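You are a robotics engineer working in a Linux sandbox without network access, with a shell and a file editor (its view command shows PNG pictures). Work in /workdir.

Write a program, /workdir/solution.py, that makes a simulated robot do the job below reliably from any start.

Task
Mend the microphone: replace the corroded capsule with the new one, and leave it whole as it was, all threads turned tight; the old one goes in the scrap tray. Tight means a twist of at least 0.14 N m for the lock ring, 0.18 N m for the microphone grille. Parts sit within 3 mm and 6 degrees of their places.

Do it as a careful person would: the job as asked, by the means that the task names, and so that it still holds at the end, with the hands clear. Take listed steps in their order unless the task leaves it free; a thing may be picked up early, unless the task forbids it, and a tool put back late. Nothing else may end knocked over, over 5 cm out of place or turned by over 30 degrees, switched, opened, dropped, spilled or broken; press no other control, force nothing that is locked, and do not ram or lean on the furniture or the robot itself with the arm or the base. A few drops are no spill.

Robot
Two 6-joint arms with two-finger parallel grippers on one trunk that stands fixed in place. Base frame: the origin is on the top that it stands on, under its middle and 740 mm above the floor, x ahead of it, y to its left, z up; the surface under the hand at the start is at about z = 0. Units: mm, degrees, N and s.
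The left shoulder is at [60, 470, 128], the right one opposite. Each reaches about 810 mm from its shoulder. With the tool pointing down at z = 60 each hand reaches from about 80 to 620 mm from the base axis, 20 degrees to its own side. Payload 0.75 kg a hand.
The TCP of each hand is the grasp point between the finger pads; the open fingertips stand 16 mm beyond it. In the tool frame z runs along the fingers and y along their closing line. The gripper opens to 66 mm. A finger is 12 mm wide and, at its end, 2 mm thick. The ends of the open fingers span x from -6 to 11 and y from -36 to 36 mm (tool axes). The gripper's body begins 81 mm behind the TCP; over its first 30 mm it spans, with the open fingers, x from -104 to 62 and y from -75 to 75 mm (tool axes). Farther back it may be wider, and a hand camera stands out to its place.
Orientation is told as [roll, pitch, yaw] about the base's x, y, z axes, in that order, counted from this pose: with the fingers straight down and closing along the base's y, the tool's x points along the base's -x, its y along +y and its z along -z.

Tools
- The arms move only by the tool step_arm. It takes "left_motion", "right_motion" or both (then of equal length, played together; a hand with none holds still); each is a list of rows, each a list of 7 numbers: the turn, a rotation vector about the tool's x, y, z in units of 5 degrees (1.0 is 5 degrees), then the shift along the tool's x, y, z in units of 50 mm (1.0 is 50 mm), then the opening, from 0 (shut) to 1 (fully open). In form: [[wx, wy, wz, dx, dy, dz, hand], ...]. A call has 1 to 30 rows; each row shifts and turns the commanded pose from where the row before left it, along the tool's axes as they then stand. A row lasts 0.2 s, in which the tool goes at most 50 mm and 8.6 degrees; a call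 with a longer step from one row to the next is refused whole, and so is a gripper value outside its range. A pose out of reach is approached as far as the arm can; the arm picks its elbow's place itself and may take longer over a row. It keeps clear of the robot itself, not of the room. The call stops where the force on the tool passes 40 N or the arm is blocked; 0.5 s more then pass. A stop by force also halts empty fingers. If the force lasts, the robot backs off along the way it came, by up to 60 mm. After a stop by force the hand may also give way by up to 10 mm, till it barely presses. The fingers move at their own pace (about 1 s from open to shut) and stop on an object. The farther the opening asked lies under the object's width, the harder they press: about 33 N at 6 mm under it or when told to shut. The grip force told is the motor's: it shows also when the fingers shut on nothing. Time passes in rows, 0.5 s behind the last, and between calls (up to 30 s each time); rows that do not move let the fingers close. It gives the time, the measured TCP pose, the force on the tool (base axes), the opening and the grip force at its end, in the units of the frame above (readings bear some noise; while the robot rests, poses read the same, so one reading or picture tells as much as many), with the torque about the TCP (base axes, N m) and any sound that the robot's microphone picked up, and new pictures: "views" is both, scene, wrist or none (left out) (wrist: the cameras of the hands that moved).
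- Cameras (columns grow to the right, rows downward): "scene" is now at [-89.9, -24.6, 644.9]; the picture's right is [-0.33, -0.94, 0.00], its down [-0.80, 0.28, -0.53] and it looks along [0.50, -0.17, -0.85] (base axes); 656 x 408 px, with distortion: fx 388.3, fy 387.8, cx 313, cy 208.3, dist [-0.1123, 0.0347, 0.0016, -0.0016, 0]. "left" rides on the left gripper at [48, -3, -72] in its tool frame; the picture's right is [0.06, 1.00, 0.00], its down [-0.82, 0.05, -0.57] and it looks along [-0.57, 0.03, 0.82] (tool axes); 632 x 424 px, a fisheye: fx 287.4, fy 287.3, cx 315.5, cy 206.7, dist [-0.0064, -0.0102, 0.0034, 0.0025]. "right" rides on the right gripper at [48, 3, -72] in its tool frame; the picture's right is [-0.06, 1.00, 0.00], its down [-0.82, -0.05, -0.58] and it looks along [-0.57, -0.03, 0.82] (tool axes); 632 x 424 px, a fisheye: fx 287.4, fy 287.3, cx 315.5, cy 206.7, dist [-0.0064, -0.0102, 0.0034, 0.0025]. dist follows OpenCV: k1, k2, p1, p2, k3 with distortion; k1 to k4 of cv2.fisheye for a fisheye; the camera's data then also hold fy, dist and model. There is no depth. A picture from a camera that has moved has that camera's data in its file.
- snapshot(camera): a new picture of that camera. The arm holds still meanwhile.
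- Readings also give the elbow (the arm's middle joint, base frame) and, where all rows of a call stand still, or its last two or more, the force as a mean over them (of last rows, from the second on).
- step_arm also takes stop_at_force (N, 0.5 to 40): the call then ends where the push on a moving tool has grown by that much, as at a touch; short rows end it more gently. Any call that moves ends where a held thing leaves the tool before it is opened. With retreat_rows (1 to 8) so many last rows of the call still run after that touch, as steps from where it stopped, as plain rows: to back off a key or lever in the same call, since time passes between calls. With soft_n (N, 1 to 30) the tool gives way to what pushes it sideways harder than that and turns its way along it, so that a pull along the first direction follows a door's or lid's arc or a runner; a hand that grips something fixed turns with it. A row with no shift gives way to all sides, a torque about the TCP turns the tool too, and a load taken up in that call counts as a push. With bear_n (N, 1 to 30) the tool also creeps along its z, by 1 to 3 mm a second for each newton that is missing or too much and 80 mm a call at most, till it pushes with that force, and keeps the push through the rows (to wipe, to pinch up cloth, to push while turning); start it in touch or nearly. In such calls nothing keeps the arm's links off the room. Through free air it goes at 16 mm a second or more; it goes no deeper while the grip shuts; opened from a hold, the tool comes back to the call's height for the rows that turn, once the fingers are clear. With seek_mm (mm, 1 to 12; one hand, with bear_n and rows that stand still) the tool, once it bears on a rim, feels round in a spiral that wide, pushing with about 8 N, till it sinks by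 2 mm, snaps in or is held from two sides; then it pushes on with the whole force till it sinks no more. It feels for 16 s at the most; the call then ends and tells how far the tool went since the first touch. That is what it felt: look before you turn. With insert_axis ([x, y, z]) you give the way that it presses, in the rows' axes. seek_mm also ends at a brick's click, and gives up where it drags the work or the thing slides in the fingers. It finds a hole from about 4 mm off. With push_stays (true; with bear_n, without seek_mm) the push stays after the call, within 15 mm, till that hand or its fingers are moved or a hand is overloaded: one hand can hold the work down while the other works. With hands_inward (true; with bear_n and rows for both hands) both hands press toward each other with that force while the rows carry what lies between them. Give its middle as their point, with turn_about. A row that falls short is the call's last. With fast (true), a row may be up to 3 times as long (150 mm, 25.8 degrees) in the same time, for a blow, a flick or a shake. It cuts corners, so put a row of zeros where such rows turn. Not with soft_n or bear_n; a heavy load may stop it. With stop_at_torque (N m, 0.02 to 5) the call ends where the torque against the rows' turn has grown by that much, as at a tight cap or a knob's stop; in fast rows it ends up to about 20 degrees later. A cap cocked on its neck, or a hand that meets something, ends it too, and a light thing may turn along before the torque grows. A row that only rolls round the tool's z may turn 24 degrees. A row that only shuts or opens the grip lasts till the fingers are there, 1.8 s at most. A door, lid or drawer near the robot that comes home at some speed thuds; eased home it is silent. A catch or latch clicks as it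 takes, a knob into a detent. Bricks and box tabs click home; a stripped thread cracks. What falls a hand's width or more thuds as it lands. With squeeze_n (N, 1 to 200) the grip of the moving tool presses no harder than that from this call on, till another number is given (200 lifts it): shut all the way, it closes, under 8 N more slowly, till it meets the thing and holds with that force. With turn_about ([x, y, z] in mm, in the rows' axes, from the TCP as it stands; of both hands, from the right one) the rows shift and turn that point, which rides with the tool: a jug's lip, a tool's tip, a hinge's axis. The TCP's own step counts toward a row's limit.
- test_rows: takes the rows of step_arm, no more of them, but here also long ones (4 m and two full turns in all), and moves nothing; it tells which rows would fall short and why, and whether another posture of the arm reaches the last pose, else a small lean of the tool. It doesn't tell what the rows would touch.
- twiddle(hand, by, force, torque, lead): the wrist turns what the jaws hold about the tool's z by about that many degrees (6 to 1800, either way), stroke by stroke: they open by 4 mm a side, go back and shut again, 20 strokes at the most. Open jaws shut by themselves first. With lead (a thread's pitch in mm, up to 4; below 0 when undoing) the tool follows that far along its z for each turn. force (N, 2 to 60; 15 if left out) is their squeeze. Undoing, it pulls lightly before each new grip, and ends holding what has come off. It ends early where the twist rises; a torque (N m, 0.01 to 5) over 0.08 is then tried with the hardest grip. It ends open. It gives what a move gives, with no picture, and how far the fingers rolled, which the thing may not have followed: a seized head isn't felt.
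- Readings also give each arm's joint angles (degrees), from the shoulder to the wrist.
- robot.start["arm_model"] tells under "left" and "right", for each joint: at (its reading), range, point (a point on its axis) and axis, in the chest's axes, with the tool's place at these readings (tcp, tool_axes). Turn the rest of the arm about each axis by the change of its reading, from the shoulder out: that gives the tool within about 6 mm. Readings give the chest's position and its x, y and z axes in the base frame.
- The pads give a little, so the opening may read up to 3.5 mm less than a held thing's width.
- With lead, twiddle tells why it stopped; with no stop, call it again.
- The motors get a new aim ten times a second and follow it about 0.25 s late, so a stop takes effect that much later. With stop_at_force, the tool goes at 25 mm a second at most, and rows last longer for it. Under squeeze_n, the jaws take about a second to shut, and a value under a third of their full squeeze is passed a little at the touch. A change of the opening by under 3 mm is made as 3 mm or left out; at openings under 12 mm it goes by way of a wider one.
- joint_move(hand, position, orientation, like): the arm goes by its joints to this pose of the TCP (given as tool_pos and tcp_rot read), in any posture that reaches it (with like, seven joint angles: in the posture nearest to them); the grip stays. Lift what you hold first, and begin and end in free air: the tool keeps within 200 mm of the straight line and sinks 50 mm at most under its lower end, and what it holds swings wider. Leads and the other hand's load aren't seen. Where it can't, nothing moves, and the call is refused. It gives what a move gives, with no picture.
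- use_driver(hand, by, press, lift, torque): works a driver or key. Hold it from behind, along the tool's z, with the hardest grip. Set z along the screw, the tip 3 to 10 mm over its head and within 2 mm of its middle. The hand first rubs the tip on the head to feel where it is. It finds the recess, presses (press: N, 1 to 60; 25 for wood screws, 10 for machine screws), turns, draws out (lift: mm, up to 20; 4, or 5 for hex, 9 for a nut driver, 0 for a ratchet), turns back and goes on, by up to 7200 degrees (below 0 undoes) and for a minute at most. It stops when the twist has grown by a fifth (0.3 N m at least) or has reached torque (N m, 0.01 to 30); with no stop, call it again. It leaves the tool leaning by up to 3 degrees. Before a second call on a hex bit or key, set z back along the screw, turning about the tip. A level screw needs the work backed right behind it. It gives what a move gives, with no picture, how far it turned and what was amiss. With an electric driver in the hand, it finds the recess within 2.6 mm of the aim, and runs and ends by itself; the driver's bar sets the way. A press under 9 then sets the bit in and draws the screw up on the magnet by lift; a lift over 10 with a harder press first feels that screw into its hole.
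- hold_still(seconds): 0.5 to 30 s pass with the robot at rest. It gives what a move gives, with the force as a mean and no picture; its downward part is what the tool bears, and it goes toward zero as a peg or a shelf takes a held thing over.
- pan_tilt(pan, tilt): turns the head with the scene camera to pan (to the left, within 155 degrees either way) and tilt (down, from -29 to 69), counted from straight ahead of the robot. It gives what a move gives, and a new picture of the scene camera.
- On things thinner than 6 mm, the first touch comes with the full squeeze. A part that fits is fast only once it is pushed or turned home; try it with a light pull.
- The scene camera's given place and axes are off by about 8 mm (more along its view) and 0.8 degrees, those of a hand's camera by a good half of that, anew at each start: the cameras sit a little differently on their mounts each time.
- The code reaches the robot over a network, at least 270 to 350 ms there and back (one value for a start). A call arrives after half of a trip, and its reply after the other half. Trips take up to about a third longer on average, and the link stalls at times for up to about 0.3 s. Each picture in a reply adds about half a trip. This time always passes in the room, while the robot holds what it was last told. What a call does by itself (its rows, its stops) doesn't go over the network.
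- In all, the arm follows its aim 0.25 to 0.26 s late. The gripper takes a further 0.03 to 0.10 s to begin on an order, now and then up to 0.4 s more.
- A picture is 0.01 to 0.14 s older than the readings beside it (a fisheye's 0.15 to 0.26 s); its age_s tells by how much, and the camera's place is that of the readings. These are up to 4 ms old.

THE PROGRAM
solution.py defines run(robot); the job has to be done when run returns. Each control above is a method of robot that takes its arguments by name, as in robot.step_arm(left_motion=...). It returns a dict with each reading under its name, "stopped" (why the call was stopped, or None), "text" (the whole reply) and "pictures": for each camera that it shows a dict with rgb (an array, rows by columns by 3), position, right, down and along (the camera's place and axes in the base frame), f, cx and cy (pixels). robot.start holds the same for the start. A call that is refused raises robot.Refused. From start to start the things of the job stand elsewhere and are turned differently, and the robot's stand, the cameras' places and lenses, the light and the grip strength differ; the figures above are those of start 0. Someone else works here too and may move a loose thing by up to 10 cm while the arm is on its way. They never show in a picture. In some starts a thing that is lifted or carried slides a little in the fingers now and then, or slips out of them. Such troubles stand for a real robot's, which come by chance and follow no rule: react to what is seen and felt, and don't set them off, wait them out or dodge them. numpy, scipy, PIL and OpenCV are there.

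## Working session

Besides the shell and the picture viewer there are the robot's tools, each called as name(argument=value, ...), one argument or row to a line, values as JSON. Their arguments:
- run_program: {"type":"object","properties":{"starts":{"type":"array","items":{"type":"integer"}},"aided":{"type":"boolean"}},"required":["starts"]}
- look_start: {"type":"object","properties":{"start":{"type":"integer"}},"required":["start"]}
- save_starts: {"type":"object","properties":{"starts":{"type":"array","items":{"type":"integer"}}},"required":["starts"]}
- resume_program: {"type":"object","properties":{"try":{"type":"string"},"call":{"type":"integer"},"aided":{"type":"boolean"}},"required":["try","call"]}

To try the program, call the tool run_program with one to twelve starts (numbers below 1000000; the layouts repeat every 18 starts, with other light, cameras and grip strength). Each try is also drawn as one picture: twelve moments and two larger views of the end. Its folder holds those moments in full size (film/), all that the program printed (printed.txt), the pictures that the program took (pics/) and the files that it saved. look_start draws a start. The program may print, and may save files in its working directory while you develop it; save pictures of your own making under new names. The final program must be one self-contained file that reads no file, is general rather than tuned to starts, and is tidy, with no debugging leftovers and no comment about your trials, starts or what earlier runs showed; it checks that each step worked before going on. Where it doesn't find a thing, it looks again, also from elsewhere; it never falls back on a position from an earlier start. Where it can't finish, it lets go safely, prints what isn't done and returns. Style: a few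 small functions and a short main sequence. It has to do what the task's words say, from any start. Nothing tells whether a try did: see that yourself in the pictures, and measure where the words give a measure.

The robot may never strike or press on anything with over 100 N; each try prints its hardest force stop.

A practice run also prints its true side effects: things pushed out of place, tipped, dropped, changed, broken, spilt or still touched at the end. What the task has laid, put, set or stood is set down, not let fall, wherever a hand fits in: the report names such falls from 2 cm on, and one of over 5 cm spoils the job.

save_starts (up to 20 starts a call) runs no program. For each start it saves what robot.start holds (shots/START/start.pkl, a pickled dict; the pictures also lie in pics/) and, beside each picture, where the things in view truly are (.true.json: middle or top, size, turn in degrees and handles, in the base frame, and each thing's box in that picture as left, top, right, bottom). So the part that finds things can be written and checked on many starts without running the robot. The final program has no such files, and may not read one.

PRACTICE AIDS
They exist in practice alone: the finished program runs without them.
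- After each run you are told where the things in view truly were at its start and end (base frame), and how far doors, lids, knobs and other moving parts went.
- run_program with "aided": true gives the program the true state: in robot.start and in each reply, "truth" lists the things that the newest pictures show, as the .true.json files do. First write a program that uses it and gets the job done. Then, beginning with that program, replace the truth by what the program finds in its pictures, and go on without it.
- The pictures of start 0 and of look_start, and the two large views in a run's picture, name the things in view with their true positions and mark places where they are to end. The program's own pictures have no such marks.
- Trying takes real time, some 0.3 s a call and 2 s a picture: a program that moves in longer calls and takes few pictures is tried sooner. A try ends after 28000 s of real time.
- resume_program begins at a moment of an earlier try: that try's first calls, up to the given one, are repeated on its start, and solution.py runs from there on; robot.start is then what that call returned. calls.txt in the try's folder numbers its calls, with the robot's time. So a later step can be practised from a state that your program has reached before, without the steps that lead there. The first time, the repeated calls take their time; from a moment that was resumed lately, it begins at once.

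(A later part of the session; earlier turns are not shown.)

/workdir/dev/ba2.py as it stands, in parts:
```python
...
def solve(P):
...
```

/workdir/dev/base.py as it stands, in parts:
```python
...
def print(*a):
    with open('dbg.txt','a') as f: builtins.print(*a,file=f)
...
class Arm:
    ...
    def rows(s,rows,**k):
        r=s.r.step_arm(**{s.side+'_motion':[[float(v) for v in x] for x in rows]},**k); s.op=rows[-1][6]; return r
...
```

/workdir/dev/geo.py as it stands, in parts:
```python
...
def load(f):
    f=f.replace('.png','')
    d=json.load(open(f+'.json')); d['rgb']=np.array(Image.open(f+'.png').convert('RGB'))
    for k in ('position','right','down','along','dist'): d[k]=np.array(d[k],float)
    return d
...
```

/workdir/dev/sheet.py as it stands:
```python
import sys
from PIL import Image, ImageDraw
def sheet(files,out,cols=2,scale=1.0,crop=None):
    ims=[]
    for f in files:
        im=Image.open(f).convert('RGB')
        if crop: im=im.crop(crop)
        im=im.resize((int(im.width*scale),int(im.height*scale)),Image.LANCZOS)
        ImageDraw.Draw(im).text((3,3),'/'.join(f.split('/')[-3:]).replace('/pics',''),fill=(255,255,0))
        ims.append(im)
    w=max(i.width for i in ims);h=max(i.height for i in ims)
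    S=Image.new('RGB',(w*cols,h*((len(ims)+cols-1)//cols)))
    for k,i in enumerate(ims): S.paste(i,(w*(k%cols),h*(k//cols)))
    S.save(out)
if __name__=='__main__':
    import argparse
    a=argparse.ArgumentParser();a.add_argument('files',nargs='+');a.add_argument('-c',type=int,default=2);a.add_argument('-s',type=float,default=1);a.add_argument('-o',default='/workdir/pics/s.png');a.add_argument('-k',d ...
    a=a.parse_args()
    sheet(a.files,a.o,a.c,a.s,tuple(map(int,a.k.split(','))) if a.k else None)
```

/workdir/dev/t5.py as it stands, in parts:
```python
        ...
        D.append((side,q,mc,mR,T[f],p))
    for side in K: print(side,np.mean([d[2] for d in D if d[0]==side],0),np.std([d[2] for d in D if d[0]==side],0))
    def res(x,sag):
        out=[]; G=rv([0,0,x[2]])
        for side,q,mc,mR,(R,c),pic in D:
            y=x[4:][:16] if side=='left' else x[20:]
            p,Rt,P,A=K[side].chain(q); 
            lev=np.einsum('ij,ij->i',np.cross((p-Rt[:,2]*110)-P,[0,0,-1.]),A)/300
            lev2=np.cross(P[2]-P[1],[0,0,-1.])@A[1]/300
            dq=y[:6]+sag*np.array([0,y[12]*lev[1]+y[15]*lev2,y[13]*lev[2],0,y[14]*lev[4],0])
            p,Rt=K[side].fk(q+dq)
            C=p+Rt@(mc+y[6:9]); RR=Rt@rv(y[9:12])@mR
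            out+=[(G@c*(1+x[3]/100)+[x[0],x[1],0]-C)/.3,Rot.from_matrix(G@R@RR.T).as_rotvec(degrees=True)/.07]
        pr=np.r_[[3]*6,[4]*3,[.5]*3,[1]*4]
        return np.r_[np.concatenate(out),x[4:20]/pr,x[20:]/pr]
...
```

```bash
cd /workdir/dev; python3 - <<'EOF'
s=open('t5.py').read()
s=s.replace("    def res(x,sag):","""    for side in K:
        E=[d for d in D if d[0]==side]; Rs=[K[side].fk(d[1])[1] for d in E]
        A=np.vstack([np.c_[np.eye(3),R.T] for R in Rs]); b=np.concatenate([d[2] for d in E]); x=np.linalg.lstsq(np.vstack([A,1e-3*np.eye(6)[3:]]),np.r_[b,0,0,0],rcond=None)[0]; print(' mount+base',x,np.std(A@x-b))
        M=Rot.from_matrix([d[3] for d in E]); print(' rot spread',np.std((M*M.mean().inv()).as_rotvec(degrees=True),0),M.mean().as_rotvec(degrees=True))
        D=[d if d[0]!=side else (d[0],d[1],x[:3],M.mean().as_matrix(),d[4],d[5]) for d in D]
    def res(x,sag):""")
open('t5.py','w').write(s)
EOF
python3 t5.py /workdir/runs/003_start{0,2,11}
```

```text
left [46.63 -2.39 -71.60] [ 0.62  0.61  0.12]
right [47.36  3.15 -71.25] [ 0.23  0.29  0.14]
 mount+base [47.47 -2.93 -71.27  1.16 -0.60  0.33] 0.136345709726213
 rot spread [ 0.06  0.06  0.03] [-28.11 -26.51 83.64]
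 mount+base [47.50  2.80 -68.91 -0.31  0.39  2.34] 0.13287669554083656
 rot spread [ 0.05  0.04  0.04] [-26.79 -28.52 90.24]
/workdir/runs/003_start0 sag 0 rms [ 0.51  0.36  0.24  0.06  0.10  0.05] gauge [ 1.86 -6.00  1.56 -0.75]
  L [-1.20 -0.16  0.18  2.31  1.59  2.55 -5.01  2.21  1.90  0.12  0.49 -0.09 -0.00  0.00 -0.00 -0.00]
  R [ 0.18 -0.22 -0.02  0.04  0.16  0.01  2.22  1.11  5.16 -0.29 -0.20 -0.01  0.00  0.00  0.00  0.00]
/workdir/runs/003_start0 sag 1 rms [ 0.51  0.35  0.24  0.06  0.10  0.05] gauge [ 1.98 -5.80  1.58 -0.77]
  L [-1.22 -0.68  0.62  2.31  1.65  2.55 -5.03  2.21  2.46  0.12  0.50 -0.09  0.46 -0.48 -0.08 -0.40]
  R [ 0.19 -0.50  0.38  0.04  0.17 -0.00  2.23  1.12  5.01 -0.29 -0.21 -0.01  0.43 -0.50  0.03 -0.53]
left [47.01 -1.82 -71.62] [ 0.74  0.71  0.15]
right [47.59  3.29 -71.20] [ 0.30  0.32  0.15]
 mount+base [47.48 -2.90 -85.76  1.53  0.16 -14.13] 0.17259538106175507
 rot spread [ 0.04  0.04  0.03] [-28.10 -26.50 83.64]
 mount+base [47.53  2.84 -68.63 -0.56  0.23  2.57] 0.1442582607336654
 rot spread [ 0.05  0.04  0.03] [-26.82 -28.54 90.22]
/workdir/runs/003_start2 sag 0 rms [ 0.42  0.32  0.28  0.06  0.07  0.09] gauge [-2.01  3.98 -0.91  1.43]
  L [-0.36 -0.33  0.18  1.93  0.04 -1.77  3.04  2.69 10.52 -0.20  0.32  0.01 -0.00  0.00  0.00  0.00]
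  R [ 0.05 -0.79  0.47 -0.73  0.31 -1.72 -5.00  1.76 -1.59  0.30  0.23 -0.07  0.00  0.00  0.00  0.00]
/workdir/runs/003_start2 sag 1 rms [ 0.42  0.31  0.27  0.06  0.07  0.09] gauge [-2.20  4.17 -0.90  1.52]
  L [-0.36 -0.23  0.66  1.93  0.08 -1.77  3.07  2.69 10.59 -0.21  0.33  0.01 -0.22 -0.47 -0.02  0.35]
  R [ 0.06 -0.61  0.77 -0.72  0.26 -1.71 -4.95  1.76 -2.17  0.30  0.22 -0.07 -0.12 -0.30 -0.05  0.07]
left [49.04 -3.14 -71.60] [ 0.88  0.94  0.18]
right [47.89  2.46 -71.10] [ 0.42  0.39  0.20]
 mount+base [47.57 -2.87 -74.68 -1.28  1.49 -3.08] 0.16033773722695718
 rot spread [ 0.03  0.03  0.02] [-28.09 -26.46 83.61]
 mount+base [47.42  2.89 -75.25  0.19 -0.82 -4.15] 0.15243390475854476
 rot spread [ 0.03  0.03  0.03] [-26.87 -28.51 90.18]
/workdir/runs/003_start11 sag 0 rms [ 0.34  0.27  0.25  0.05  0.06  0.07] gauge [ 2.14 -1.68  0.45 -0.22]
  L [-0.90 -0.15  0.07  2.49 -0.23  2.62 -1.01  1.93 -1.91 -0.15  0.17 -0.09 -0.00 -0.00 -0.00 -0.00]
  R [ 0.98  0.51 -0.81 -2.49  0.38 -2.27  0.54 -1.12 10.76  0.01  0.08 -0.04  0.00  0.00  0.00  0.00]
/workdir/runs/003_start11 sag 1 rms [ 0.34  0.25  0.23  0.05  0.06  0.07] gauge [ 2.04 -1.49  0.45 -0.19]
  L [-0.91 -0.24  0.51  2.49 -0.16  2.62 -1.01  1.92 -1.53 -0.16  0.17 -0.09 -0.02 -0.47 -0.01  0.14]
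  R [ 0.99  0.38 -0.76 -2.48  0.35 -2.26  0.57 -1.11 10.37  0.01  0.07 -0.04  0.21 -0.05  0.12 -0.27]
```

```bash
cd /workdir; df -h . | tail -1; cat > dev/core.py <<'EOF'
import cv2
import numpy as np
from scipy.optimize import least_squares
from scipy.spatial import cKDTree
from scipy.spatial.transform import Rotation

UP = np.array([0.0, 0.0, 1.0])
JOINTS = [0, 1, 3, 4, 5, 6]
PLAY = np.array([0.12, 0.35, 0.25, 0.2, 0.22, 0.2])


# ---------------------------------------------------------------- geometry

def turn(vector):
    return Rotation.from_rotvec(vector, degrees=True).as_matrix()


def turn_of(matrix):
    return Rotation.from_matrix(matrix).as_rotvec(degrees=True)


def unit(v):
    return v / np.linalg.norm(v, axis=-1, keepdims=True)


def pointing(yaw, lean=0.0, sway=0.0):
    """Tool axes: fingers down, camera facing yaw, then leant ahead and swayed sideways."""
    return turn(UP * yaw) @ np.diag([-1.0, 1.0, -1.0]) @ turn([0, -lean, 0]) @ turn([sway, 0, 0])


def blur(image, sigma):
    return cv2.GaussianBlur(image, (0, 0), sigma)


class View:
    """A picture with its lens and the camera's place."""

    def __init__(self, picture):
        self.lens = picture
        self.rgb = np.asarray(picture["rgb"])
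        self.place = np.array(picture["position"], float)
        self.axes = Rotation.from_matrix(np.array([picture[k] for k in ("right", "down", "along")]).T).as_matrix()
        self.focal = np.array([picture["f"], picture.get("fy", picture["f"])])
        self.centre = np.array([picture["cx"], picture["cy"]])
        self.dist = np.array(picture.get("dist", np.zeros(5)), float)
        self.fisheye = picture.get("model") == "fisheye"

    def pixels(self, points):
        """Where points of the base frame show; far outside the picture if they don't."""
        x, y, z = np.moveaxis((points - self.place) @ self.axes, -1, 0)
        k, r = self.dist, np.hypot(x, y) + 1e-9
        t = np.arctan2(r, z)
        if self.fisheye:
            s = t * np.polyval([*k[3::-1], 1], t * t) / r
            uv = np.stack([x * s, y * s], -1)
        else:
            x, y = x / np.maximum(z, 1), y / np.maximum(z, 1)
            q = x * x + y * y
            s = np.polyval([k[4], k[1], k[0], 1], q)
            uv = np.stack([x * s + 2 * k[2] * x * y + k[3] * (q + 2 * x * x),
                           y * s + 2 * k[3] * x * y + k[2] * (q + 2 * y * y)], -1)
        return np.where((t < 1.08)[..., None], uv * self.focal + self.centre, -1e3)

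    def rays(self, pixels):
        d = (np.atleast_2d(pixels) - self.centre) / self.focal
        if self.fisheye:
            r = t = np.linalg.norm(d, axis=1) + 1e-9
            for _ in range(6):
                t = r / np.polyval([*self.dist[3::-1], 1], t * t)
            local = np.c_[d * (np.sin(t) / r)[:, None], np.cos(t)]
        else:
            d = cv2.undistortPoints(d[:, None], np.eye(3), self.dist)[:, 0]
            local = unit(np.c_[d, np.ones(len(d))])
        return local @ self.axes.T

    def on_level(self, pixels, z):
        rays = self.rays(pixels)
        return self.place + rays * ((z - self.place[2]) / rays[:, 2])[:, None]

    def sample(self, image, points):
        uv = self.pixels(points).astype(np.float32)
        return cv2.remap(image, uv[..., 0], uv[..., 1], cv2.INTER_LINEAR)


def level_grid(x0, x1, y0, y1, z, step=1.0):
    x, y = np.meshgrid(np.arange(x0, x1, step), np.arange(y0, y1, step), indexing="ij")
    return np.dstack([x, y, np.full(x.shape, float(z))])


# ---------------------------------------------------------------- arms

class Arm:
    """One arm. Poses are true ones: the readings corrected by what calibrate() finds."""

    def __init__(self, link, side):
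        self.link, self.side, self.sign = link, side, 1 if side == "left" else -1
        start = link.reading
        model = start["arm_model"][side]
        chest = np.array(start["chest position"])
        self.at = np.array(model["at"])[JOINTS]
        self.limits = np.array(model["range"])[JOINTS]
        self.points = np.array(model["point"])[JOINTS] + chest
        self.hinges = unit(np.array(model["axis"])[JOINTS])
        self.home = np.array(model["tcp"]) + chest, Rotation.from_matrix(np.array(model["tool_axes"]).T).as_matrix()
        self.offsets = np.zeros(6)
        view, (p, axes) = View(start["pictures"][side]), self.read_pose()
        self.mount = axes.T @ (view.place - p), axes.T @ view.axes
        self.aim = p, axes
        self.slack = np.zeros(6)
        self.opening = 1.0

    def read(self, name):
        return np.array(self.link.reading[f"{self.side}_{name}"])

    def read_pose(self):
        return self.read("tool_pos"), Rotation.from_euler("xyz", self.read("tcp_rot"), degrees=True).as_matrix() @ pointing(0)

    def forward(self, q, with_slopes=False):
        axes, shift, points, hinges = np.eye(3), np.zeros(3), [], []
        for point, hinge, step in zip(self.points, self.hinges, turn(self.hinges * (q - self.at)[:, None])):
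            points.append(axes @ point + shift)
            hinges.append(axes @ hinge)
            shift, axes = shift + axes @ (point - step @ point), axes @ step
        p, axes = axes @ self.home[0] + shift, axes @ self.home[1]
        if with_slopes:
            return p, axes, np.c_[np.radians(np.cross(hinges, p - np.array(points))), hinges].T
        return p, axes

    def inverse(self, p, axes, q):
        """Joint angles near q for a pose, or None if it is out of reach."""
        for _ in range(60):
            at, facing, slopes = self.forward(q, True)
            miss = np.r_[p - at, turn_of(axes @ facing.T)]
            if abs(miss).max() < 0.01:
                return q
            step = np.linalg.solve(slopes.T @ slopes + 1e-4 * np.eye(6), slopes.T @ miss)
            q = q + step * min(1, 15 / abs(step).max())
        return None

    def joints(self):
        rough = self.read("joint angles")[JOINTS]
        fine = self.inverse(*self.read_pose(), rough)
        return rough if fine is None else fine

    def pose(self):
        return self.forward(self.joints() + self.offsets)

    def place_camera(self, view):
        p, axes = self.forward(view.joints + self.offsets)
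        view.place, view.axes = p + axes @ self.mount[0], axes @ self.mount[1]
        view.tool = p, axes
        return view

    def view(self, reply):
        view = View(reply["pictures"][self.side])
        view.arm, view.joints, view.width = self, self.joints(), float(self.read("width"))
        return self.place_camera(view)

    def look(self):
        return self.view(self.play([[0.0] * 6 + [self.opening]], views="wrist"))

    def play(self, rows, **options):
        for first in range(0, len(rows), 30):
            reply = self.link.call("step_arm", **{self.side + "_motion": rows[first:first + 30]}, **options)
            if reply["stopped"]:
                self.aim = self.read_pose()
                break
        self.opening = rows[-1][6]
        return reply

    def rows_to(self, p, axes, pace=40.0):
        """Rows that take the commanded pose straight to a pose as the readings tell it."""
        start, facing = self.aim
        swing = turn_of(facing.T @ axes)
        count = int(max(np.linalg.norm(p - start) / pace, np.linalg.norm(swing) / 8)) + 1
        self.aim = p, axes
        return [[*(swing / count / 5).tolist(), *((facing @ turn(swing * i / count)).T @ (p - start) / count / 50).tolist(), self.opening]
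                for i in range(count)]

    def command_for(self, p, axes):
        q = self.inverse(np.asarray(p, float), axes, self.joints() + self.offsets)
        return self.forward(q - self.offsets)

    def move(self, p, axes=None, pace=40.0, **options):
        axes = self.pose()[1] if axes is None else axes
        return self.play(self.rows_to(*self.command_for(p, axes), pace), **options)


class Link:
    """The robot, with its newest readings kept."""

    def __init__(self, robot):
        self.robot, self.reading = robot, robot.start

    def call(self, name, **arguments):
        reply = getattr(self.robot, name)(**arguments)
        if "left_tool_pos" in reply:
            self.reading = reply
        return reply


# ---------------------------------------------------------------- calibration on the bench's grain

def tints(view):
    """Log red over green, log green over blue and log brightness of each pixel."""
    logs = np.log(blur(view.rgb.astype(np.float32), 0.8) + 4)
    return np.dstack([logs[..., 0] - logs[..., 1], logs[..., 1] - logs[..., 2], logs.mean(2)])


def wood_tint(tint):
    a, b, light = np.moveaxis(tint, -1, 0)
    return np.median(tint[(a > 0.05) & (a < 0.5) & (b > 0.25) & (b < 0.95) & (light > 3.7)], axis=0)


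def grain_marks(view):
    """Marks in the wood's grain as seen from above: places, descriptors and directions."""
    tint = tints(view)
    off = tint - wood_tint(tint)
    wood = ((abs(off[..., 0]) < 0.09) & (abs(off[..., 1]) < 0.16) & (off[..., 2] > -0.7)).astype(np.uint8)
    wood = cv2.erode(cv2.morphologyEx(wood, cv2.MORPH_OPEN, np.ones((7, 7))), np.ones((5, 5)))
    grid = level_grid(-60, 450, -380, 380, 0)
    light, mask = cv2.split(view.sample(np.dstack([np.log(view.rgb.sum(2) + 10.0), wood]).astype(np.float32), grid))
    mask = ((mask > 0.99) & (unit(view.place - grid)[..., 2] > 0.4)).astype(np.float32)

    def mean(image, sigma):
        return blur(image * mask, sigma) / (blur(mask, sigma) + 1e-6)

    grain = (mean(light, 1) - mean(light, 4)) * mask
    grain = np.clip(128 + 45 * grain / (np.sqrt(mean(grain ** 2, 12)) + 1e-3), 15, 240).astype(np.uint8)
    finder = cv2.SIFT_create(2500, contrastThreshold=0.02, edgeThreshold=20)
    marks, looks = finder.detectAndCompute(grain, cv2.erode(mask.astype(np.uint8), np.ones((7, 7))))
    places = np.array([[m.pt[1], m.pt[0], 0] for m in marks]).reshape(-1, 3) + grid[0, 0]
    return places, looks, np.array([m.angle for m in marks])


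def shared_marks(first, second):
    """Places of the marks that two views have in common."""
    (a, a_looks, a_angles), (b, b_looks, b_angles) = first, second
    none = np.zeros((0, 3)), np.zeros((0, 3))
    if min(len(a), len(b)) < 50:
        return none
    gap = (a_looks ** 2).sum(1)[:, None] + (b_looks ** 2).sum(1) - 2 * a_looks @ b_looks.T
    near = cKDTree(a).sparse_distance_matrix(cKDTree(b), 65, output_type="ndarray")
    near = near[abs((a_angles[near["i"]] - b_angles[near["j"]] + 180) % 360 - 180) < 30]
    cost = np.full(gap.shape, 1e9, np.float32)
    cost[near["i"], near["j"]] = gap[near["i"], near["j"]]
    best, two = cost.argmin(1), np.partition(cost, 1, axis=1)
    clear = (two[:, 0] < 0.64 * two[:, 1]) & (two[:, 1] < 1e9)
    a, b = a[clear], b[best[clear]]
    if len(a) < 25:
        return none
    agree = cv2.findHomography(a[:, :2].copy(), b[:, :2].copy(), cv2.RANSAC, 2.0, maxIters=4000)[1].ravel() > 0
    return (a[agree], b[agree]) if agree.sum() >= 20 else none
EOF
cat > dev/harness.py <<'EOF'
import os,glob,pickle,builtins,time
import numpy as np
from PIL import Image
np.set_printoptions(precision=2,suppress=True,linewidth=250)
def dbg(*a):
    with open('dbg.txt','a') as f: builtins.print(*a,file=f)
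def slim(r,files):
    d={k:v for k,v in r.items() if k!='pictures'}
    d['pictures']={c:{**{a:b for a,b in p.items() if a!='rgb'},'file':files.get(c)} for c,p in (r.get('pictures') or {}).items()}
    return d
def fat(r):
    d=dict(r); d['pictures']={c:{**p,'rgb':np.array(Image.open(p['file']).convert('RGB'))} for c,p in r['pictures'].items()}
    return d
def read_log(run):
    out=[]
    with open(run+'/log.pk','rb') as f:
        while True:
            try: out.append(pickle.load(f))
            except EOFError: return out
class Dev:
    """Logs every call; replays the first calls of an earlier try."""
    def __init__(s,robot,replay=None,upto=0):
        s.r=robot; s.Refused=robot.Refused if robot else Exception; s.n=0; s.old=read_log('/workdir/runs/'+replay)[:upto+1] if replay else []
        s.f=open('log.pk','wb')
        if s.old: s.start=fat(s.old[0][2]); s.put(s.old[0])
        else: s.start=robot.start; s.put(('start',{},slim(s.start,s.files(s.start))))
        s.last=s.start; s.truth=s.start.get('truth')
    def files(s,r):
        out={}
        for c,p in (r.get('pictures') or {}).items():
            fs=sorted(glob.glob(os.getcwd()+f'/pics/*_{c}.png'),key=lambda f:int(f.split('/')[-1].split('_')[0]))
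            out[c]=fs[-1] if fs else None
        return out
    def put(s,e): pickle.dump(e,s.f); s.f.flush()
    def __getattr__(s,n):
        def f(**k):
            if s.n+1<len(s.old):
                s.n+=1; e=s.old[s.n]
                if e[0]!=n: raise RuntimeError(f'replay mismatch at {s.n}: {e[0]} vs {n}')
                s.put(e)
                if 'refused' in e[2]: raise s.Refused(e[2]['refused'])
                r=fat(e[2])
            else:
                try: r=getattr(s.r,n)(**k)
                except s.Refused as x:
                    s.n+=1; s.put((n,k,{'refused':str(x),'pictures':{}})); dbg('REFUSED',s.n,n,x); raise
                s.n+=1; s.put((n,k,slim(r,s.files(r))))
            if 'left_tool_pos' in r: s.last=r
            if r.get('truth'): s.truth=r['truth']
            return r
        return f
def extra(r):
    return [l for l in r['text'].split('\n') if not l.startswith(('left_','right_','chest','head','time_s','left joints allow','right joints allow'))]
def show(arm,tag=''):
    r=arm.link.reading; p,R=arm.pose()
    dbg(f"[{arm.link.robot.n}] {tag} t={r['time_s']} p={p.round(1)} z={np.degrees(R[:2,2]).round(1)} yaw={np.degrees(np.arctan2(-R[1,0],-R[0,0])):.0f} F={arm.read('wrist_force')} T={arm.read('ft_torque')} w={arm.read('width')} g={arm.read('grip_force')}",r['stopped'] or '',extra(r) or '')
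def things(dev,*names):
    for t in dev.truth or []:
        if 'centre' in t and any(n in t['name'] for n in names or ('desk','grille','caps','ring','foam','wind')): dbg('    T',t['name'],t['centre'],t.get('size'),'yaw',t.get('yaw'),'tilt',t.get('tilt'))
def true_of(truth,name):
    return [t for t in truth if name in t['name'] and 'centre' in t][0]
EOF
cat > solution.py <<'EOF'
import sys; sys.path.insert(0,'/workdir/dev')
from core import *; from harness import *
SURVEY=[(200,220,280,-90,0,0),(250,170,230,-20,-15,0),(280,170,240,-165,-10,0),(300,290,140,-130,0,0),(130,290,130,-70,-10,0),(170,200,250,-90,-35,0),(200,190,230,-90,0,25),(220,250,220,-90,20,-25),(220,230,260,-120,-15,-20)]
def both(link,arms,rows,**o):
    n=max(map(len,rows)); rows=[r+[[0.0]*6+[a.opening]]*(n-len(r)) for a,r in zip(arms,rows)]
    return link.call('step_arm',**{a.side+'_motion':r for a,r in zip(arms,rows)},**o)
def run(robot):
    dev=Dev(robot); link=Link(dev); arms=[Arm(link,s) for s in ('left','right')]
    for x,y,z,yaw,lean,sway in SURVEY:
        both(link,arms,[a.rows_to(np.array([x,y*a.sign,z],float),pointing(yaw*a.sign,lean,sway*a.sign)) for a in arms])
        for a in arms: show(a); dbg(a.joints())
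        both(link,arms,[[[0.0]*6+[1.0]]]*2,views='wrist')
    for op in (0.5,0.0,1.0):
        both(link,arms,[[[0.0]*6+[op]]]*2); both(link,arms,[[[0.0]*6+[op]]]*2,views='wrist')
    both(link,arms,[a.rows_to(np.array([250,400*a.sign,280],float),pointing(-60*a.sign)) for a in arms])
    link.call('pan_tilt',pan=0,tilt=62)
EOF
```

```text
/dev/vda        252G  1.5G   80G   2% /
```

run_program(
  starts=[2,9,14,4],
  aided=true,
)

```text
start 2: the program ran to its end; ended at 49 s after 26 calls; force stops 0; side effects: none; picture: runs/005_start2/film.png
truly, at the start (base frame, mm): desk microphone middle [176.0, 15.0, 60.0], turned -108.0 degrees; new capsule middle [225.0, 170.0, 29.0], turned -90.0 degrees; microphone grille middle [176.0, 15.0, 134.0], turned -108.0 degrees; scrap tray top [229.0, -184.0, 4.0], turned -71.0 degrees; scrap tray middle [229.0, -184.0, 15.0], turned -71.0 degrees; microphone board middle [285.0, 220.0, 11.0], turned -90.0 degrees; microphone leaflet middle [571.0, -28.0, 133.0], turned -95.0 degrees; blue plug middle [449.0, 296.0, 15.0], turned 49.0 degrees; blue plug middle [487.0, 296.0, 15.0], turned 42.0 degrees; red plug middle [521.0, 296.0, 15.0], turned 42.0 degrees; teal t-shirt middle [522.0, -352.0, 44.0], its own corners (two of the hem, then the upper outer ends) [[428.0, -360.0, 4.0], [532.0, -334.0, 2.0], [441.0, -481.0, 12.0], [453.0, -293.0, 1.0]], the middle of its top edge [632.0, -384.0, 4.0], 12% lying open; red plug middle [559.0, 296.0, 15.0], turned 76.0 degrees; blue patch lead middle [468.0, 393.0, 11.0]
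truly, at the end (base frame, mm): desk microphone middle [176.0, 15.0, 60.0], turned -108.0 degrees; new capsule middle [225.0, 170.0, 29.0], turned -90.0 degrees; microphone grille middle [176.0, 15.0, 134.0], turned -108.0 degrees; scrap tray top [229.0, -184.0, 4.0], turned -71.0 degrees; microphone board middle [285.0, 220.0, 11.0], turned -90.0 degrees; scrap tray middle [229.0, -184.0, 15.0], turned -71.0 degrees; blue patch lead middle [468.0, 393.0, 11.0]; blue plug middle [449.0, 296.0, 15.0], turned 49.0 degrees; teal t-shirt middle [522.0, -352.0, 44.0], its own corners (two of the hem, then the upper outer ends) [[428.0, -360.0, 4.0], [532.0, -334.0, 2.0], [441.0, -481.0, 12.0], [453.0, -293.0, 1.0]], the middle of its top edge [632.0, -384.0, 4.0], 12% lying open; blue plug middle [487.0, 296.0, 15.0], turned 42.0 degrees; red plug middle [521.0, 296.0, 15.0], turned 42.0 degrees; red patch lead middle [540.0, 392.0, 11.0]; short lead board middle [540.0, 360.0, 5.0], turned -90.0 degrees; red plug middle [559.0, 296.0, 15.0], turned 76.0 degrees; orange plug middle [593.0, 296.0, 15.0], turned 54.0 degrees

start 9: the program ran to its end; ended at 49 s after 26 calls; force stops 0; side effects: none; picture: runs/005_start9/film.png
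truly, at the start (base frame, mm): desk microphone middle [152.0, -82.0, 60.0], turned -86.0 degrees; new capsule middle [117.0, 33.0, 18.0], turned -14.0 degrees; microphone grille middle [152.0, -82.0, 134.0], turned -86.0 degrees; scrap tray top [141.0, -234.0, 4.0], turned -97.0 degrees; blue patch lead middle [418.0, 343.0, 11.0]; red patch lead middle [490.0, 342.0, 11.0]; teal t-shirt middle [472.0, -402.0, 44.0], its own corners (two of the hem, then the upper outer ends) [[378.0, -410.0, 4.0], [482.0, -383.0, 2.0], [391.0, -531.0, 12.0], [403.0, -343.0, 1.0]], the middle of its top edge [582.0, -434.0, 4.0], 12% lying open; short lead board middle [490.0, 310.0, 5.0], turned -90.0 degrees; scrap tray middle [141.0, -234.0, 15.0], turned -97.0 degrees; orange patch lead middle [562.0, 343.0, 11.0]; blue plug middle [399.0, 246.0, 15.0], turned 49.0 degrees; blue plug middle [437.0, 246.0, 15.0], turned 42.0 degrees; red plug middle [471.0, 246.0, 15.0], turned 42.0 degrees; red plug middle [509.0, 246.0, 15.0], turned 76.0 degrees; orange plug middle [543.0, 246.0, 15.0], turned 54.0 degrees; orange plug middle [581.0, 246.0, 15.0], turned 153.0 degrees
truly, at the end (base frame, mm): desk microphone middle [152.0, -82.0, 60.0], turned -86.0 degrees; new capsule middle [117.0, 33.0, 18.0], turned -14.0 degrees; microphone grille middle [152.0, -82.0, 134.0], turned -86.0 degrees; scrap tray top [141.0, -234.0, 4.0], turned -97.0 degrees; teal t-shirt middle [472.0, -402.0, 44.0], its own corners (two of the hem, then the upper outer ends) [[378.0, -410.0, 4.0], [482.0, -383.0, 2.0], [391.0, -531.0, 12.0], [403.0, -343.0, 1.0]], the middle of its top edge [582.0, -434.0, 4.0], 12% lying open; blue patch lead middle [418.0, 343.0, 11.0]; scrap tray middle [141.0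, -234.0, 15.0], turned -97.0 degrees; blue plug middle [399.0, 246.0, 15.0], turned 49.0 degrees; microphone board middle [235.0, 170.0, 11.0], turned -90.0 degrees; blue plug middle [437.0, 246.0, 15.0], turned 42.0 degrees; red patch lead middle [490.0, 342.0, 11.0]; short lead board middle [490.0, 310.0, 5.0], turned -90.0 degrees; red plug middle [471.0, 246.0, 15.0], turned 42.0 degrees; red plug middle [509.0, 246.0, 15.0], turned 76.0 degrees; orange patch lead middle [562.0, 343.0, 11.0]; orange plug middle [543.0, 246.0, 15.0], turned 54.0 degrees

start 14: the program ran to its end; ended at 47 s after 26 calls; force stops 0; side effects: none; picture: runs/005_start14/film.png
truly, at the start (base frame, mm): desk microphone middle [188.0, -26.0, 60.0], turned -63.0 degrees; new capsule middle [225.0, 170.0, 29.0], turned -90.0 degrees; microphone grille middle [188.0, -26.0, 134.0], turned -63.0 degrees; scrap tray top [212.0, -186.0, 4.0], turned -94.0 degrees; scrap tray middle [212.0, -186.0, 15.0], turned -94.0 degrees; microphone board middle [285.0, 220.0, 11.0], turned -90.0 degrees; microphone leaflet middle [559.0, -6.0, 133.0], turned -85.0 degrees; teal t-shirt middle [522.0, -352.0, 44.0], its own corners (two of the hem, then the upper outer ends) [[428.0, -360.0, 4.0], [532.0, -334.0, 2.0], [441.0, -481.0, 12.0], [453.0, -293.0, 1.0]], the middle of its top edge [632.0, -384.0, 4.0], 12% lying open; blue plug middle [449.0, 296.0, 15.0], turned 49.0 degrees; blue plug middle [487.0, 296.0, 15.0], turned 42.0 degrees; red plug middle [521.0, 296.0, 15.0], turned 42.0 degrees; red plug middle [559.0, 296.0, 15.0], turned 76.0 degrees
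truly, at the end (base frame, mm): desk microphone middle [188.0, -26.0, 60.0], turned -63.0 degrees; new capsule middle [225.0, 170.0, 29.0], turned -90.0 degrees; microphone grille middle [188.0, -26.0, 134.0], turned -63.0 degrees; scrap tray top [212.0, -186.0, 4.0], turned -94.0 degrees; microphone board middle [285.0, 220.0, 11.0], turned -90.0 degrees; scrap tray middle [212.0, -186.0, 15.0], turned -94.0 degrees; blue patch lead middle [468.0, 393.0, 11.0]; blue plug middle [449.0, 296.0, 15.0], turned 49.0 degrees; teal t-shirt middle [522.0, -352.0, 44.0], its own corners (two of the hem, then the upper outer ends) [[428.0, -360.0, 4.0], [532.0, -334.0, 2.0], [441.0, -481.0, 12.0], [453.0, -293.0, 1.0]], the middle of its top edge [632.0, -384.0, 4.0], 12% lying open; blue plug middle [487.0, 296.0, 15.0], turned 42.0 degrees; red plug middle [521.0, 296.0, 15.0], turned 42.0 degrees; red patch lead middle [540.0, 392.0, 11.0]; short lead board middle [540.0, 360.0, 5.0], turned -90.0 degrees; red plug middle [559.0, 296.0, 15.0], turned 76.0 degrees; orange plug middle [593.0, 296.0, 15.0], turned 54.0 degrees

start 4: the program ran to its end; ended at 50 s after 26 calls; force stops 0; side effects: none; picture: runs/005_start4/film.png
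truly, at the start (base frame, mm): desk microphone middle [218.0, -63.0, 60.0], turned -99.0 degrees; new capsule middle [123.0, 104.0, 12.0], turned -102.0 degrees; microphone grille middle [218.0, -63.0, 134.0], turned -99.0 degrees; scrap tray top [223.0, -235.0, 4.0], turned -98.0 degrees; scrap tray middle [223.0, -235.0, 15.0], turned -98.0 degrees; blue patch lead middle [468.0, 343.0, 11.0]; red patch lead middle [540.0, 342.0, 11.0]; short lead board middle [540.0, 310.0, 5.0], turned -90.0 degrees; blue plug middle [449.0, 246.0, 15.0], turned 49.0 degrees; microphone leaflet middle [556.0, -69.0, 133.0], turned -80.0 degrees; blue plug middle [487.0, 246.0, 15.0], turned 42.0 degrees; orange patch lead middle [612.0, 343.0, 11.0]; red plug middle [521.0, 246.0, 15.0], turned 42.0 degrees; red plug middle [559.0, 246.0, 15.0], turned 76.0 degrees; teal t-shirt middle [522.0, -402.0, 44.0], its own corners (two of the hem, then the upper outer ends) [[428.0, -410.0, 4.0], [532.0, -384.0, 2.0], [441.0, -531.0, 12.0], [453.0, -343.0, 1.0]], the middle of its top edge [632.0, -434.0, 4.0], 12% lying open; orange plug middle [593.0, 246.0, 15.0], turned 54.0 degrees
truly, at the end (base frame, mm): desk microphone middle [218.0, -63.0, 60.0], turned -99.0 degrees; new capsule middle [123.0, 104.0, 12.0], turned -102.0 degrees; microphone grille middle [218.0, -63.0, 134.0], turned -99.0 degrees; scrap tray top [223.0, -235.0, 4.0], turned -98.0 degrees; scrap tray middle [223.0, -235.0, 15.0], turned -98.0 degrees; blue patch lead middle [468.0, 343.0, 11.0]; teal t-shirt middle [522.0, -402.0, 44.0], its own corners (two of the hem, then the upper outer ends) [[428.0, -410.0, 4.0], [532.0, -384.0, 2.0], [441.0, -531.0, 12.0], [453.0, -343.0, 1.0]], the middle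 of its top edge [632.0, -434.0, 4.0], 12% lying open; microphone board middle [285.0, 170.0, 11.0], turned -90.0 degrees; blue plug middle [449.0, 246.0, 15.0], turned 49.0 degrees; blue plug middle [487.0, 246.0, 15.0], turned 42.0 degrees; red patch lead middle [540.0, 342.0, 11.0]; short lead board middle [540.0, 310.0, 5.0], turned -90.0 degrees; red plug middle [521.0, 246.0, 15.0], turned 42.0 degrees; red plug middle [559.0, 246.0, 15.0], turned 76.0 degrees; orange patch lead middle [612.0, 343.0, 11.0]
```

```bash
cd /workdir; cat runs/005_start9/dbg.txt | sed 's/  */ /g' | head -36; python3 dev/sheet.py $(ls runs/005_start9/pics/*left.png | head -13 | tail -12) -c 3 -s 0.7
```

```text
[1] t=3.1 p=[198.5 223. 276.4] z=[0.2 1. ] yaw=-90 F=[-2.6 3.8 -2.8] T=[ 0.21 0.05 -0.01] w=66.0 g=0.0 
[ 61.18 -13.32 95.21 -0.68 98.93 -28.56]
[1] t=3.1 p=[ 199.9 -223.3 278.6] z=[-0. -0.6] yaw=90 F=[-2.1 -3.4 -1.9] T=[-0.13 0.02 0. ] w=66.0 g=0.0 
[ 60.65 -13.31 94.77 -0.32 99.1 -28.94]
[3] t=7.1 p=[248.3 172.1 227.4] z=[-13.3 6. ] yaw=-20 F=[-2.8 5.3 -2.3] T=[ 0.08 -0.01 -0.04] w=66.0 g=0.2 
[ 53.64 7.03 82.6 7.38 103.22 33.95]
[3] t=7.1 p=[ 249.9 -171.3 229.4] z=[-13.7 -5.7] yaw=20 F=[-3.4 -3.9 -2.2] T=[ 0.05 -0.07 -0.02] w=66.0 g=0.1 
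[ 53.29 7.4 81.78 7.82 103.74 34.15]
[5] t=13.2 p=[280.6 167.3 234.6] z=[9.9 4. ] yaw=-165 F=[ 3.2 -5.1 2.2] T=[0.17 0.02 0.07] w=66.0 g=0.1 
[ 59.58 1.44 87.74 -10.7 89.23 -105.25]
[5] t=13.2 p=[ 281.1 -168.1 235.8] z=[ 9.3 -3.7] yaw=165 F=[3. 6. 2.2] T=[-0.06 0.04 -0.04] w=66.0 g=0.1 
[ 59.07 1.42 87.44 -9.97 89.45 -105.83]
[7] t=16.5 p=[301.3 289.6 138.5] z=[-0. 0.9] yaw=-130 F=[ 4.9 -4.5 1. ] T=[ 0.16 0.09 -0.03] w=66.0 g=0.1 
[ 37.26 -7.75 116.25 -0.81 72.05 -92.92]
[7] t=16.5 p=[ 301. -288.6 138.6] z=[-0.5 -0.5] yaw=130 F=[3.5 4. 0.7] T=[-0.06 0.03 0. ] w=66.0 g=0.1 
[ 37.08 -7.56 116.02 -0.19 72.23 -93.11]
[9] t=20.5 p=[133.3 289.5 128.6] z=[-2.5 9.7] yaw=-70 F=[ 1.1 -1.9 -0.4] T=[-0.18 -0.11 0. ] w=66.0 g=0.0 
[ 69.06 -21. 131.34 -1.14 79.69 -0.57]
[9] t=20.5 p=[ 132.8 -289.4 129.3] z=[-3.1 -9.7] yaw=70 F=[ 2.2 3.5 -0.4] T=[ 0.04 -0.02 0.05] w=66.0 g=0.0 
[ 68.68 -20.88 131.12 -0.63 80. -1.14]
[11] t=23.5 p=[169.7 201.6 246.8] z=[ 0.4 33. ] yaw=-89 F=[-0.6 4. -2.1] T=[-0.12 0.08 -0.02] w=66.0 g=0.1 
[ 74.23 7.57 83.9 -11.12 122.17 -18.28]
[11] t=23.5 p=[ 169. -201.7 247.9] z=[ -0.1 -32.9] yaw=89 F=[-2. -4.6 -1.1] T=[0.05 0.01 0.03] w=66.0 g=0.0 
[ 74.08 7.58 83.63 -10.69 122.45 -18.55]
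[13] t=26.9 p=[202.9 188.6 225.7] z=[-23.9 1.4] yaw=-90 F=[ 4.3 -5. 2.8] T=[ 0.19 0.08 -0.09] w=66.0 g=0.0 
[ 51.69 1.08 92.68 18.61 102.53 -36.58]
[13] t=26.9 p=[ 202.1 -188.5 226.9] z=[-24. -1.1] yaw=90 F=[4. 4.6 2.4] T=[-0.13 0.05 0.04] w=66.0 g=0.0 
[ 51.65 1. 92.62 18.9 102.64 -36.28]
[15] t=30.6 p=[220.6 250.2 218.6] z=[ 24.4 -17.1] yaw=-90 F=[ 2.9 -3. 3. ] T=[0.14 0.14 0.06] w=66.0 g=0.0 
[ 64.8 -34.8 128.49 -17.45 59.68 -15.5 ]
[15] t=30.6 p=[ 221.1 -250.3 219.4] z=[24.1 17.2] yaw=90 F=[2.2 2.8 2.7] T=[-0.1 0.1 -0.01] w=66.0 g=0.1 
[ 64.2 -34.74 128.2 -16.65 59.75 -16.44]
[17] t=34.0 p=[220.1 231.7 256.6] z=[24.2 2.7] yaw=-120 F=[-0.5 4. -3.5] T=[-0.17 0.02 -0.04] w=66.0 g=0.1 
[ 72.99 -18.9 107.72 -24.73 86.65 -49.12]
[17] t=34.0 p=[ 219.8 -232.4 258.6] z=[23.7 -2.6] yaw=120 F=[-1.3 -2.5 -3.1] T=[0.1 0.02 0.05] w=66.0 g=0.1 
[ 72.67 -18.97 107.25 -24.23 87.04 -49.44]
```

View /workdir/pics/s.png

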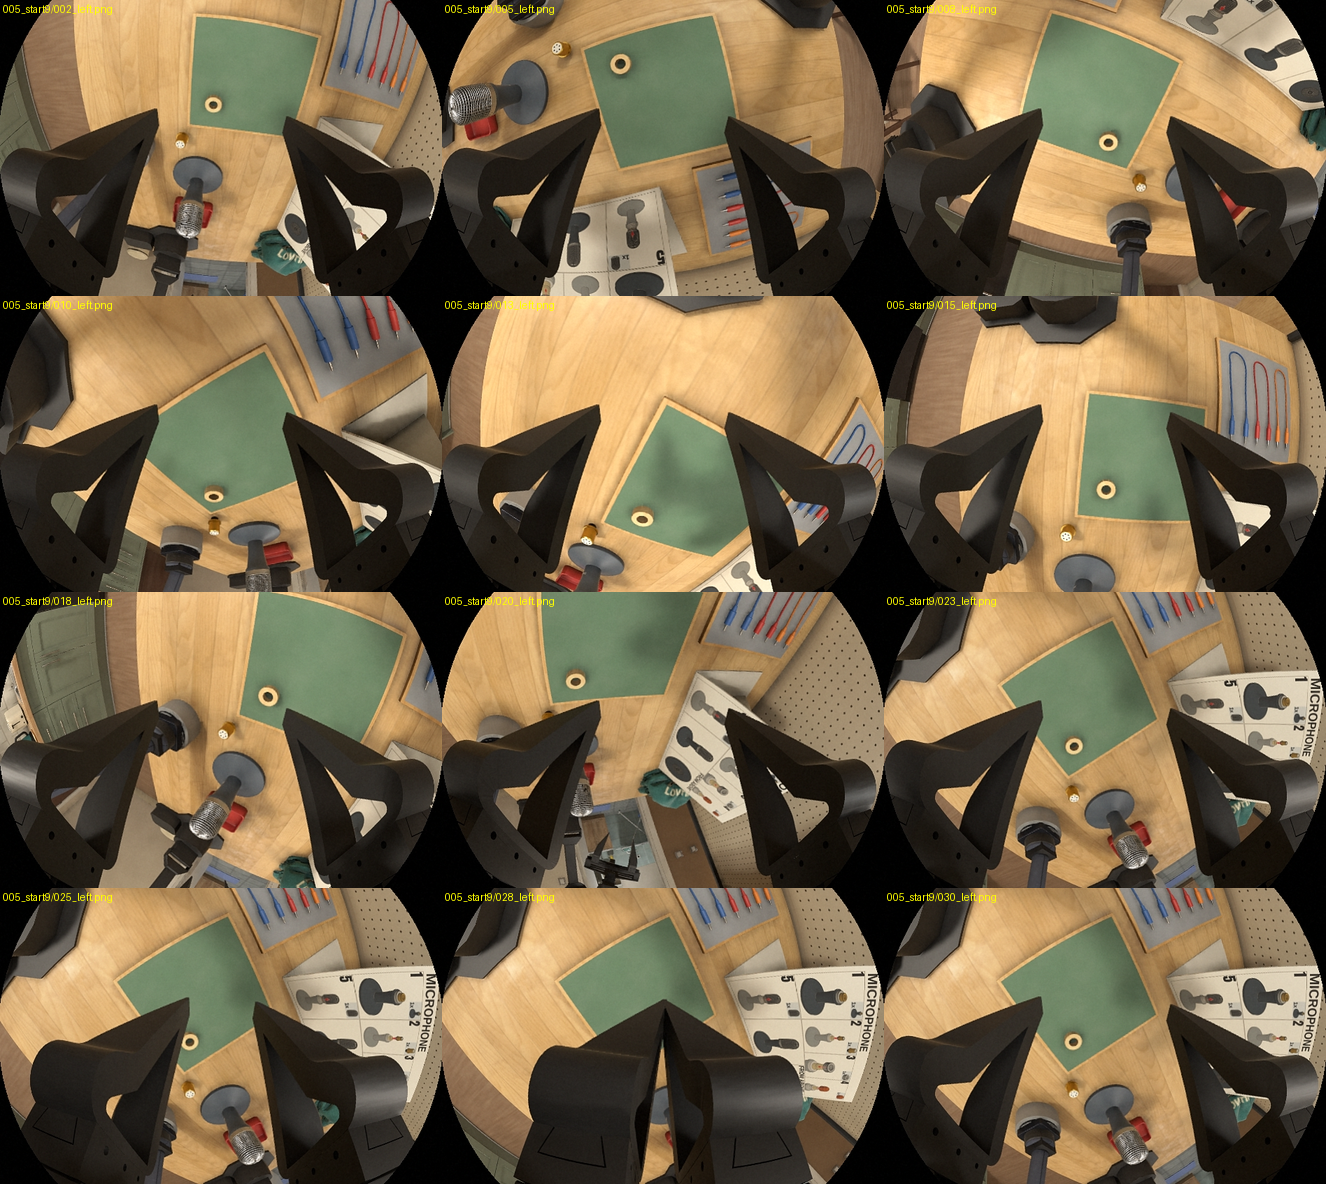

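```bash
cd /workdir; cat >> dev/core.py <<'EOF'


def calibrate(arms, views):
    """Find each arm's joint offsets and camera mount from how the grain lines up between views."""
    marks = [grain_marks(v) for v in views]
    pairs = []
    for i in range(len(views)):
        for j in range(i):
            a, b = shared_marks(marks[i], marks[j])
            keep = np.linspace(0, len(a) - 1, min(len(a), 50)).astype(int)
            pairs += [(i, j, *(unit(x - views[n].place) @ views[n].axes for n, x in ((i, a[k]), (j, b[k])))) for k in keep]
    first, second, first_rays, second_rays = map(np.array, zip(*pairs))
    mounts = [arm.mount for arm in arms]
    spread = np.tile([1.0, 0.5, 0.5, 2.5, 1.0, 2.5, 4, 4, 4, 0.4, 0.4, 0.4], len(arms))

    def apply(x):
        for arm, (place, axes), part in zip(arms, mounts, x.reshape(-1, 12)):
            arm.offsets, arm.mount = part[:6], (place + part[6:9], turn(part[9:]) @ axes)
        for view in views:
            view.arm.place_camera(view)

    def misses(x):
        apply(x)
        places, axes = np.array([v.place for v in views]), np.array([v.axes for v in views])
        sights = [(places[n], np.einsum("kij,kj->ki", axes[n], rays)) for n, rays in ((first, first_rays), (second, second_rays))]
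        out = []
        for (eye, ray), (other_eye, other_ray) in (sights, sights[::-1]):
            out.append(unit(eye - ray * (eye[:, 2] / ray[:, 2])[:, None] - other_eye) - other_ray)
        return np.r_[200 * np.ravel(out), x / spread]

    x = np.zeros(len(spread))
    for scale in (3.0, 0.5):
        x = least_squares(misses, x, loss="cauchy", f_scale=scale, x_scale=spread, max_nfev=25).x
    return x, np.median(abs(misses(x)[:-len(x)])), len(pairs), np.bincount(np.r_[first,second])
EOF
cat > dev/t6.py <<'EOF'
import sys,time,os; os.chdir('/tmp')
sys.path.insert(0,'/workdir/dev')
from core import *; from harness import *
def setup(run,n=18):
    log=read_log('/workdir/runs/'+run)
    class Rb: start=fat(log[0][2])
    link=Link(Rb); arms=[Arm(link,s) for s in ('left','right')]; views=[]
    for name,k,r in log[1:]:
        if 'left_tool_pos' in r: link.reading=r
        for a in arms:
            if a.side in r['pictures']: views.append(a.view(fat(r)))
    return log,arms,views
if __name__=='__main__':
  for run in sys.argv[1:]:
    log,arms,views=setup(run); t=time.time()
    x,med,n,c=calibrate(arms,views[:18]); print(run,med,n,c,time.time()-t); print(x.reshape(2,12))
    pickle.dump([(a.offsets,a.mount) for a in arms],open('/workdir/runs/'+run+'/cal.pk','wb'))
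EOF
python3 dev/t6.py 005_start{2,9,14,4}
```

```text
005_start2 0.21484138139319375 5962 [752 750 736 623 820 741 400 490 652 640 707 722 579 671 729 548 615 749] 14.442574501037598
[[-0.39 -0.09 -0.27  1.74  0.25 -1.92  4.27  3.02 -1.54 -0.2   0.27  0.01]
 [ 0.06 -0.57  0.58 -0.99  0.11 -1.72 -5.82  1.12 -0.15  0.26  0.29 -0.02]]
005_start9 0.1862032032405203 6799 [833 835 661 777 850 761 564 630 712 717 804 802 837 770 697 736 815 797] 12.828674077987671
[[-1.13 -0.02 -0.45  3.59  0.1   1.73  3.23  2.31 -2.18  0.18 -0.03 -0.02]
 [ 1.35  0.27 -0.23 -4.3  -0.69 -5.76 -4.01  4.83  1.59 -0.52 -0.19 -0.01]]
005_start14 0.16747865716274513 7156 [809 766 850 850 850 829 663 757 736 842 822 836 734 842 842 660 850 774] 11.18563723564148
[[-0.02  0.12 -0.2   0.64 -2.01 -5.82 -6.3   1.48  7.06 -0.15  0.18 -0.  ]
 [-0.32 -0.31  0.02  0.11 -1.21  1.58 -2.77 -1.85 -1.94  0.29 -0.35  0.02]]
005_start4 0.20958158313031383 3574 [408 420 389 544 468 484 332 386 308 421 370 438 355 384  20 384 542 495] 14.775976419448853
[[  0.71   0.07   0.56  -3.56   2.57   0.61   5.54   1.44 -15.4    0.17  -0.07  -0.02]
 [  1.01   0.18  -0.2   -1.31   1.04   0.86   8.51  -0.86  -4.88   0.52  -0.05   0.02]]
```

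```bash
cd /workdir; python3 dev/sheet.py runs/005_start9/pics/0{23,25,28}_left.png runs/005_start4/pics/023_right.png -c 1 -s 4 -k 185,125,495,205
```

```text
(no output)
```

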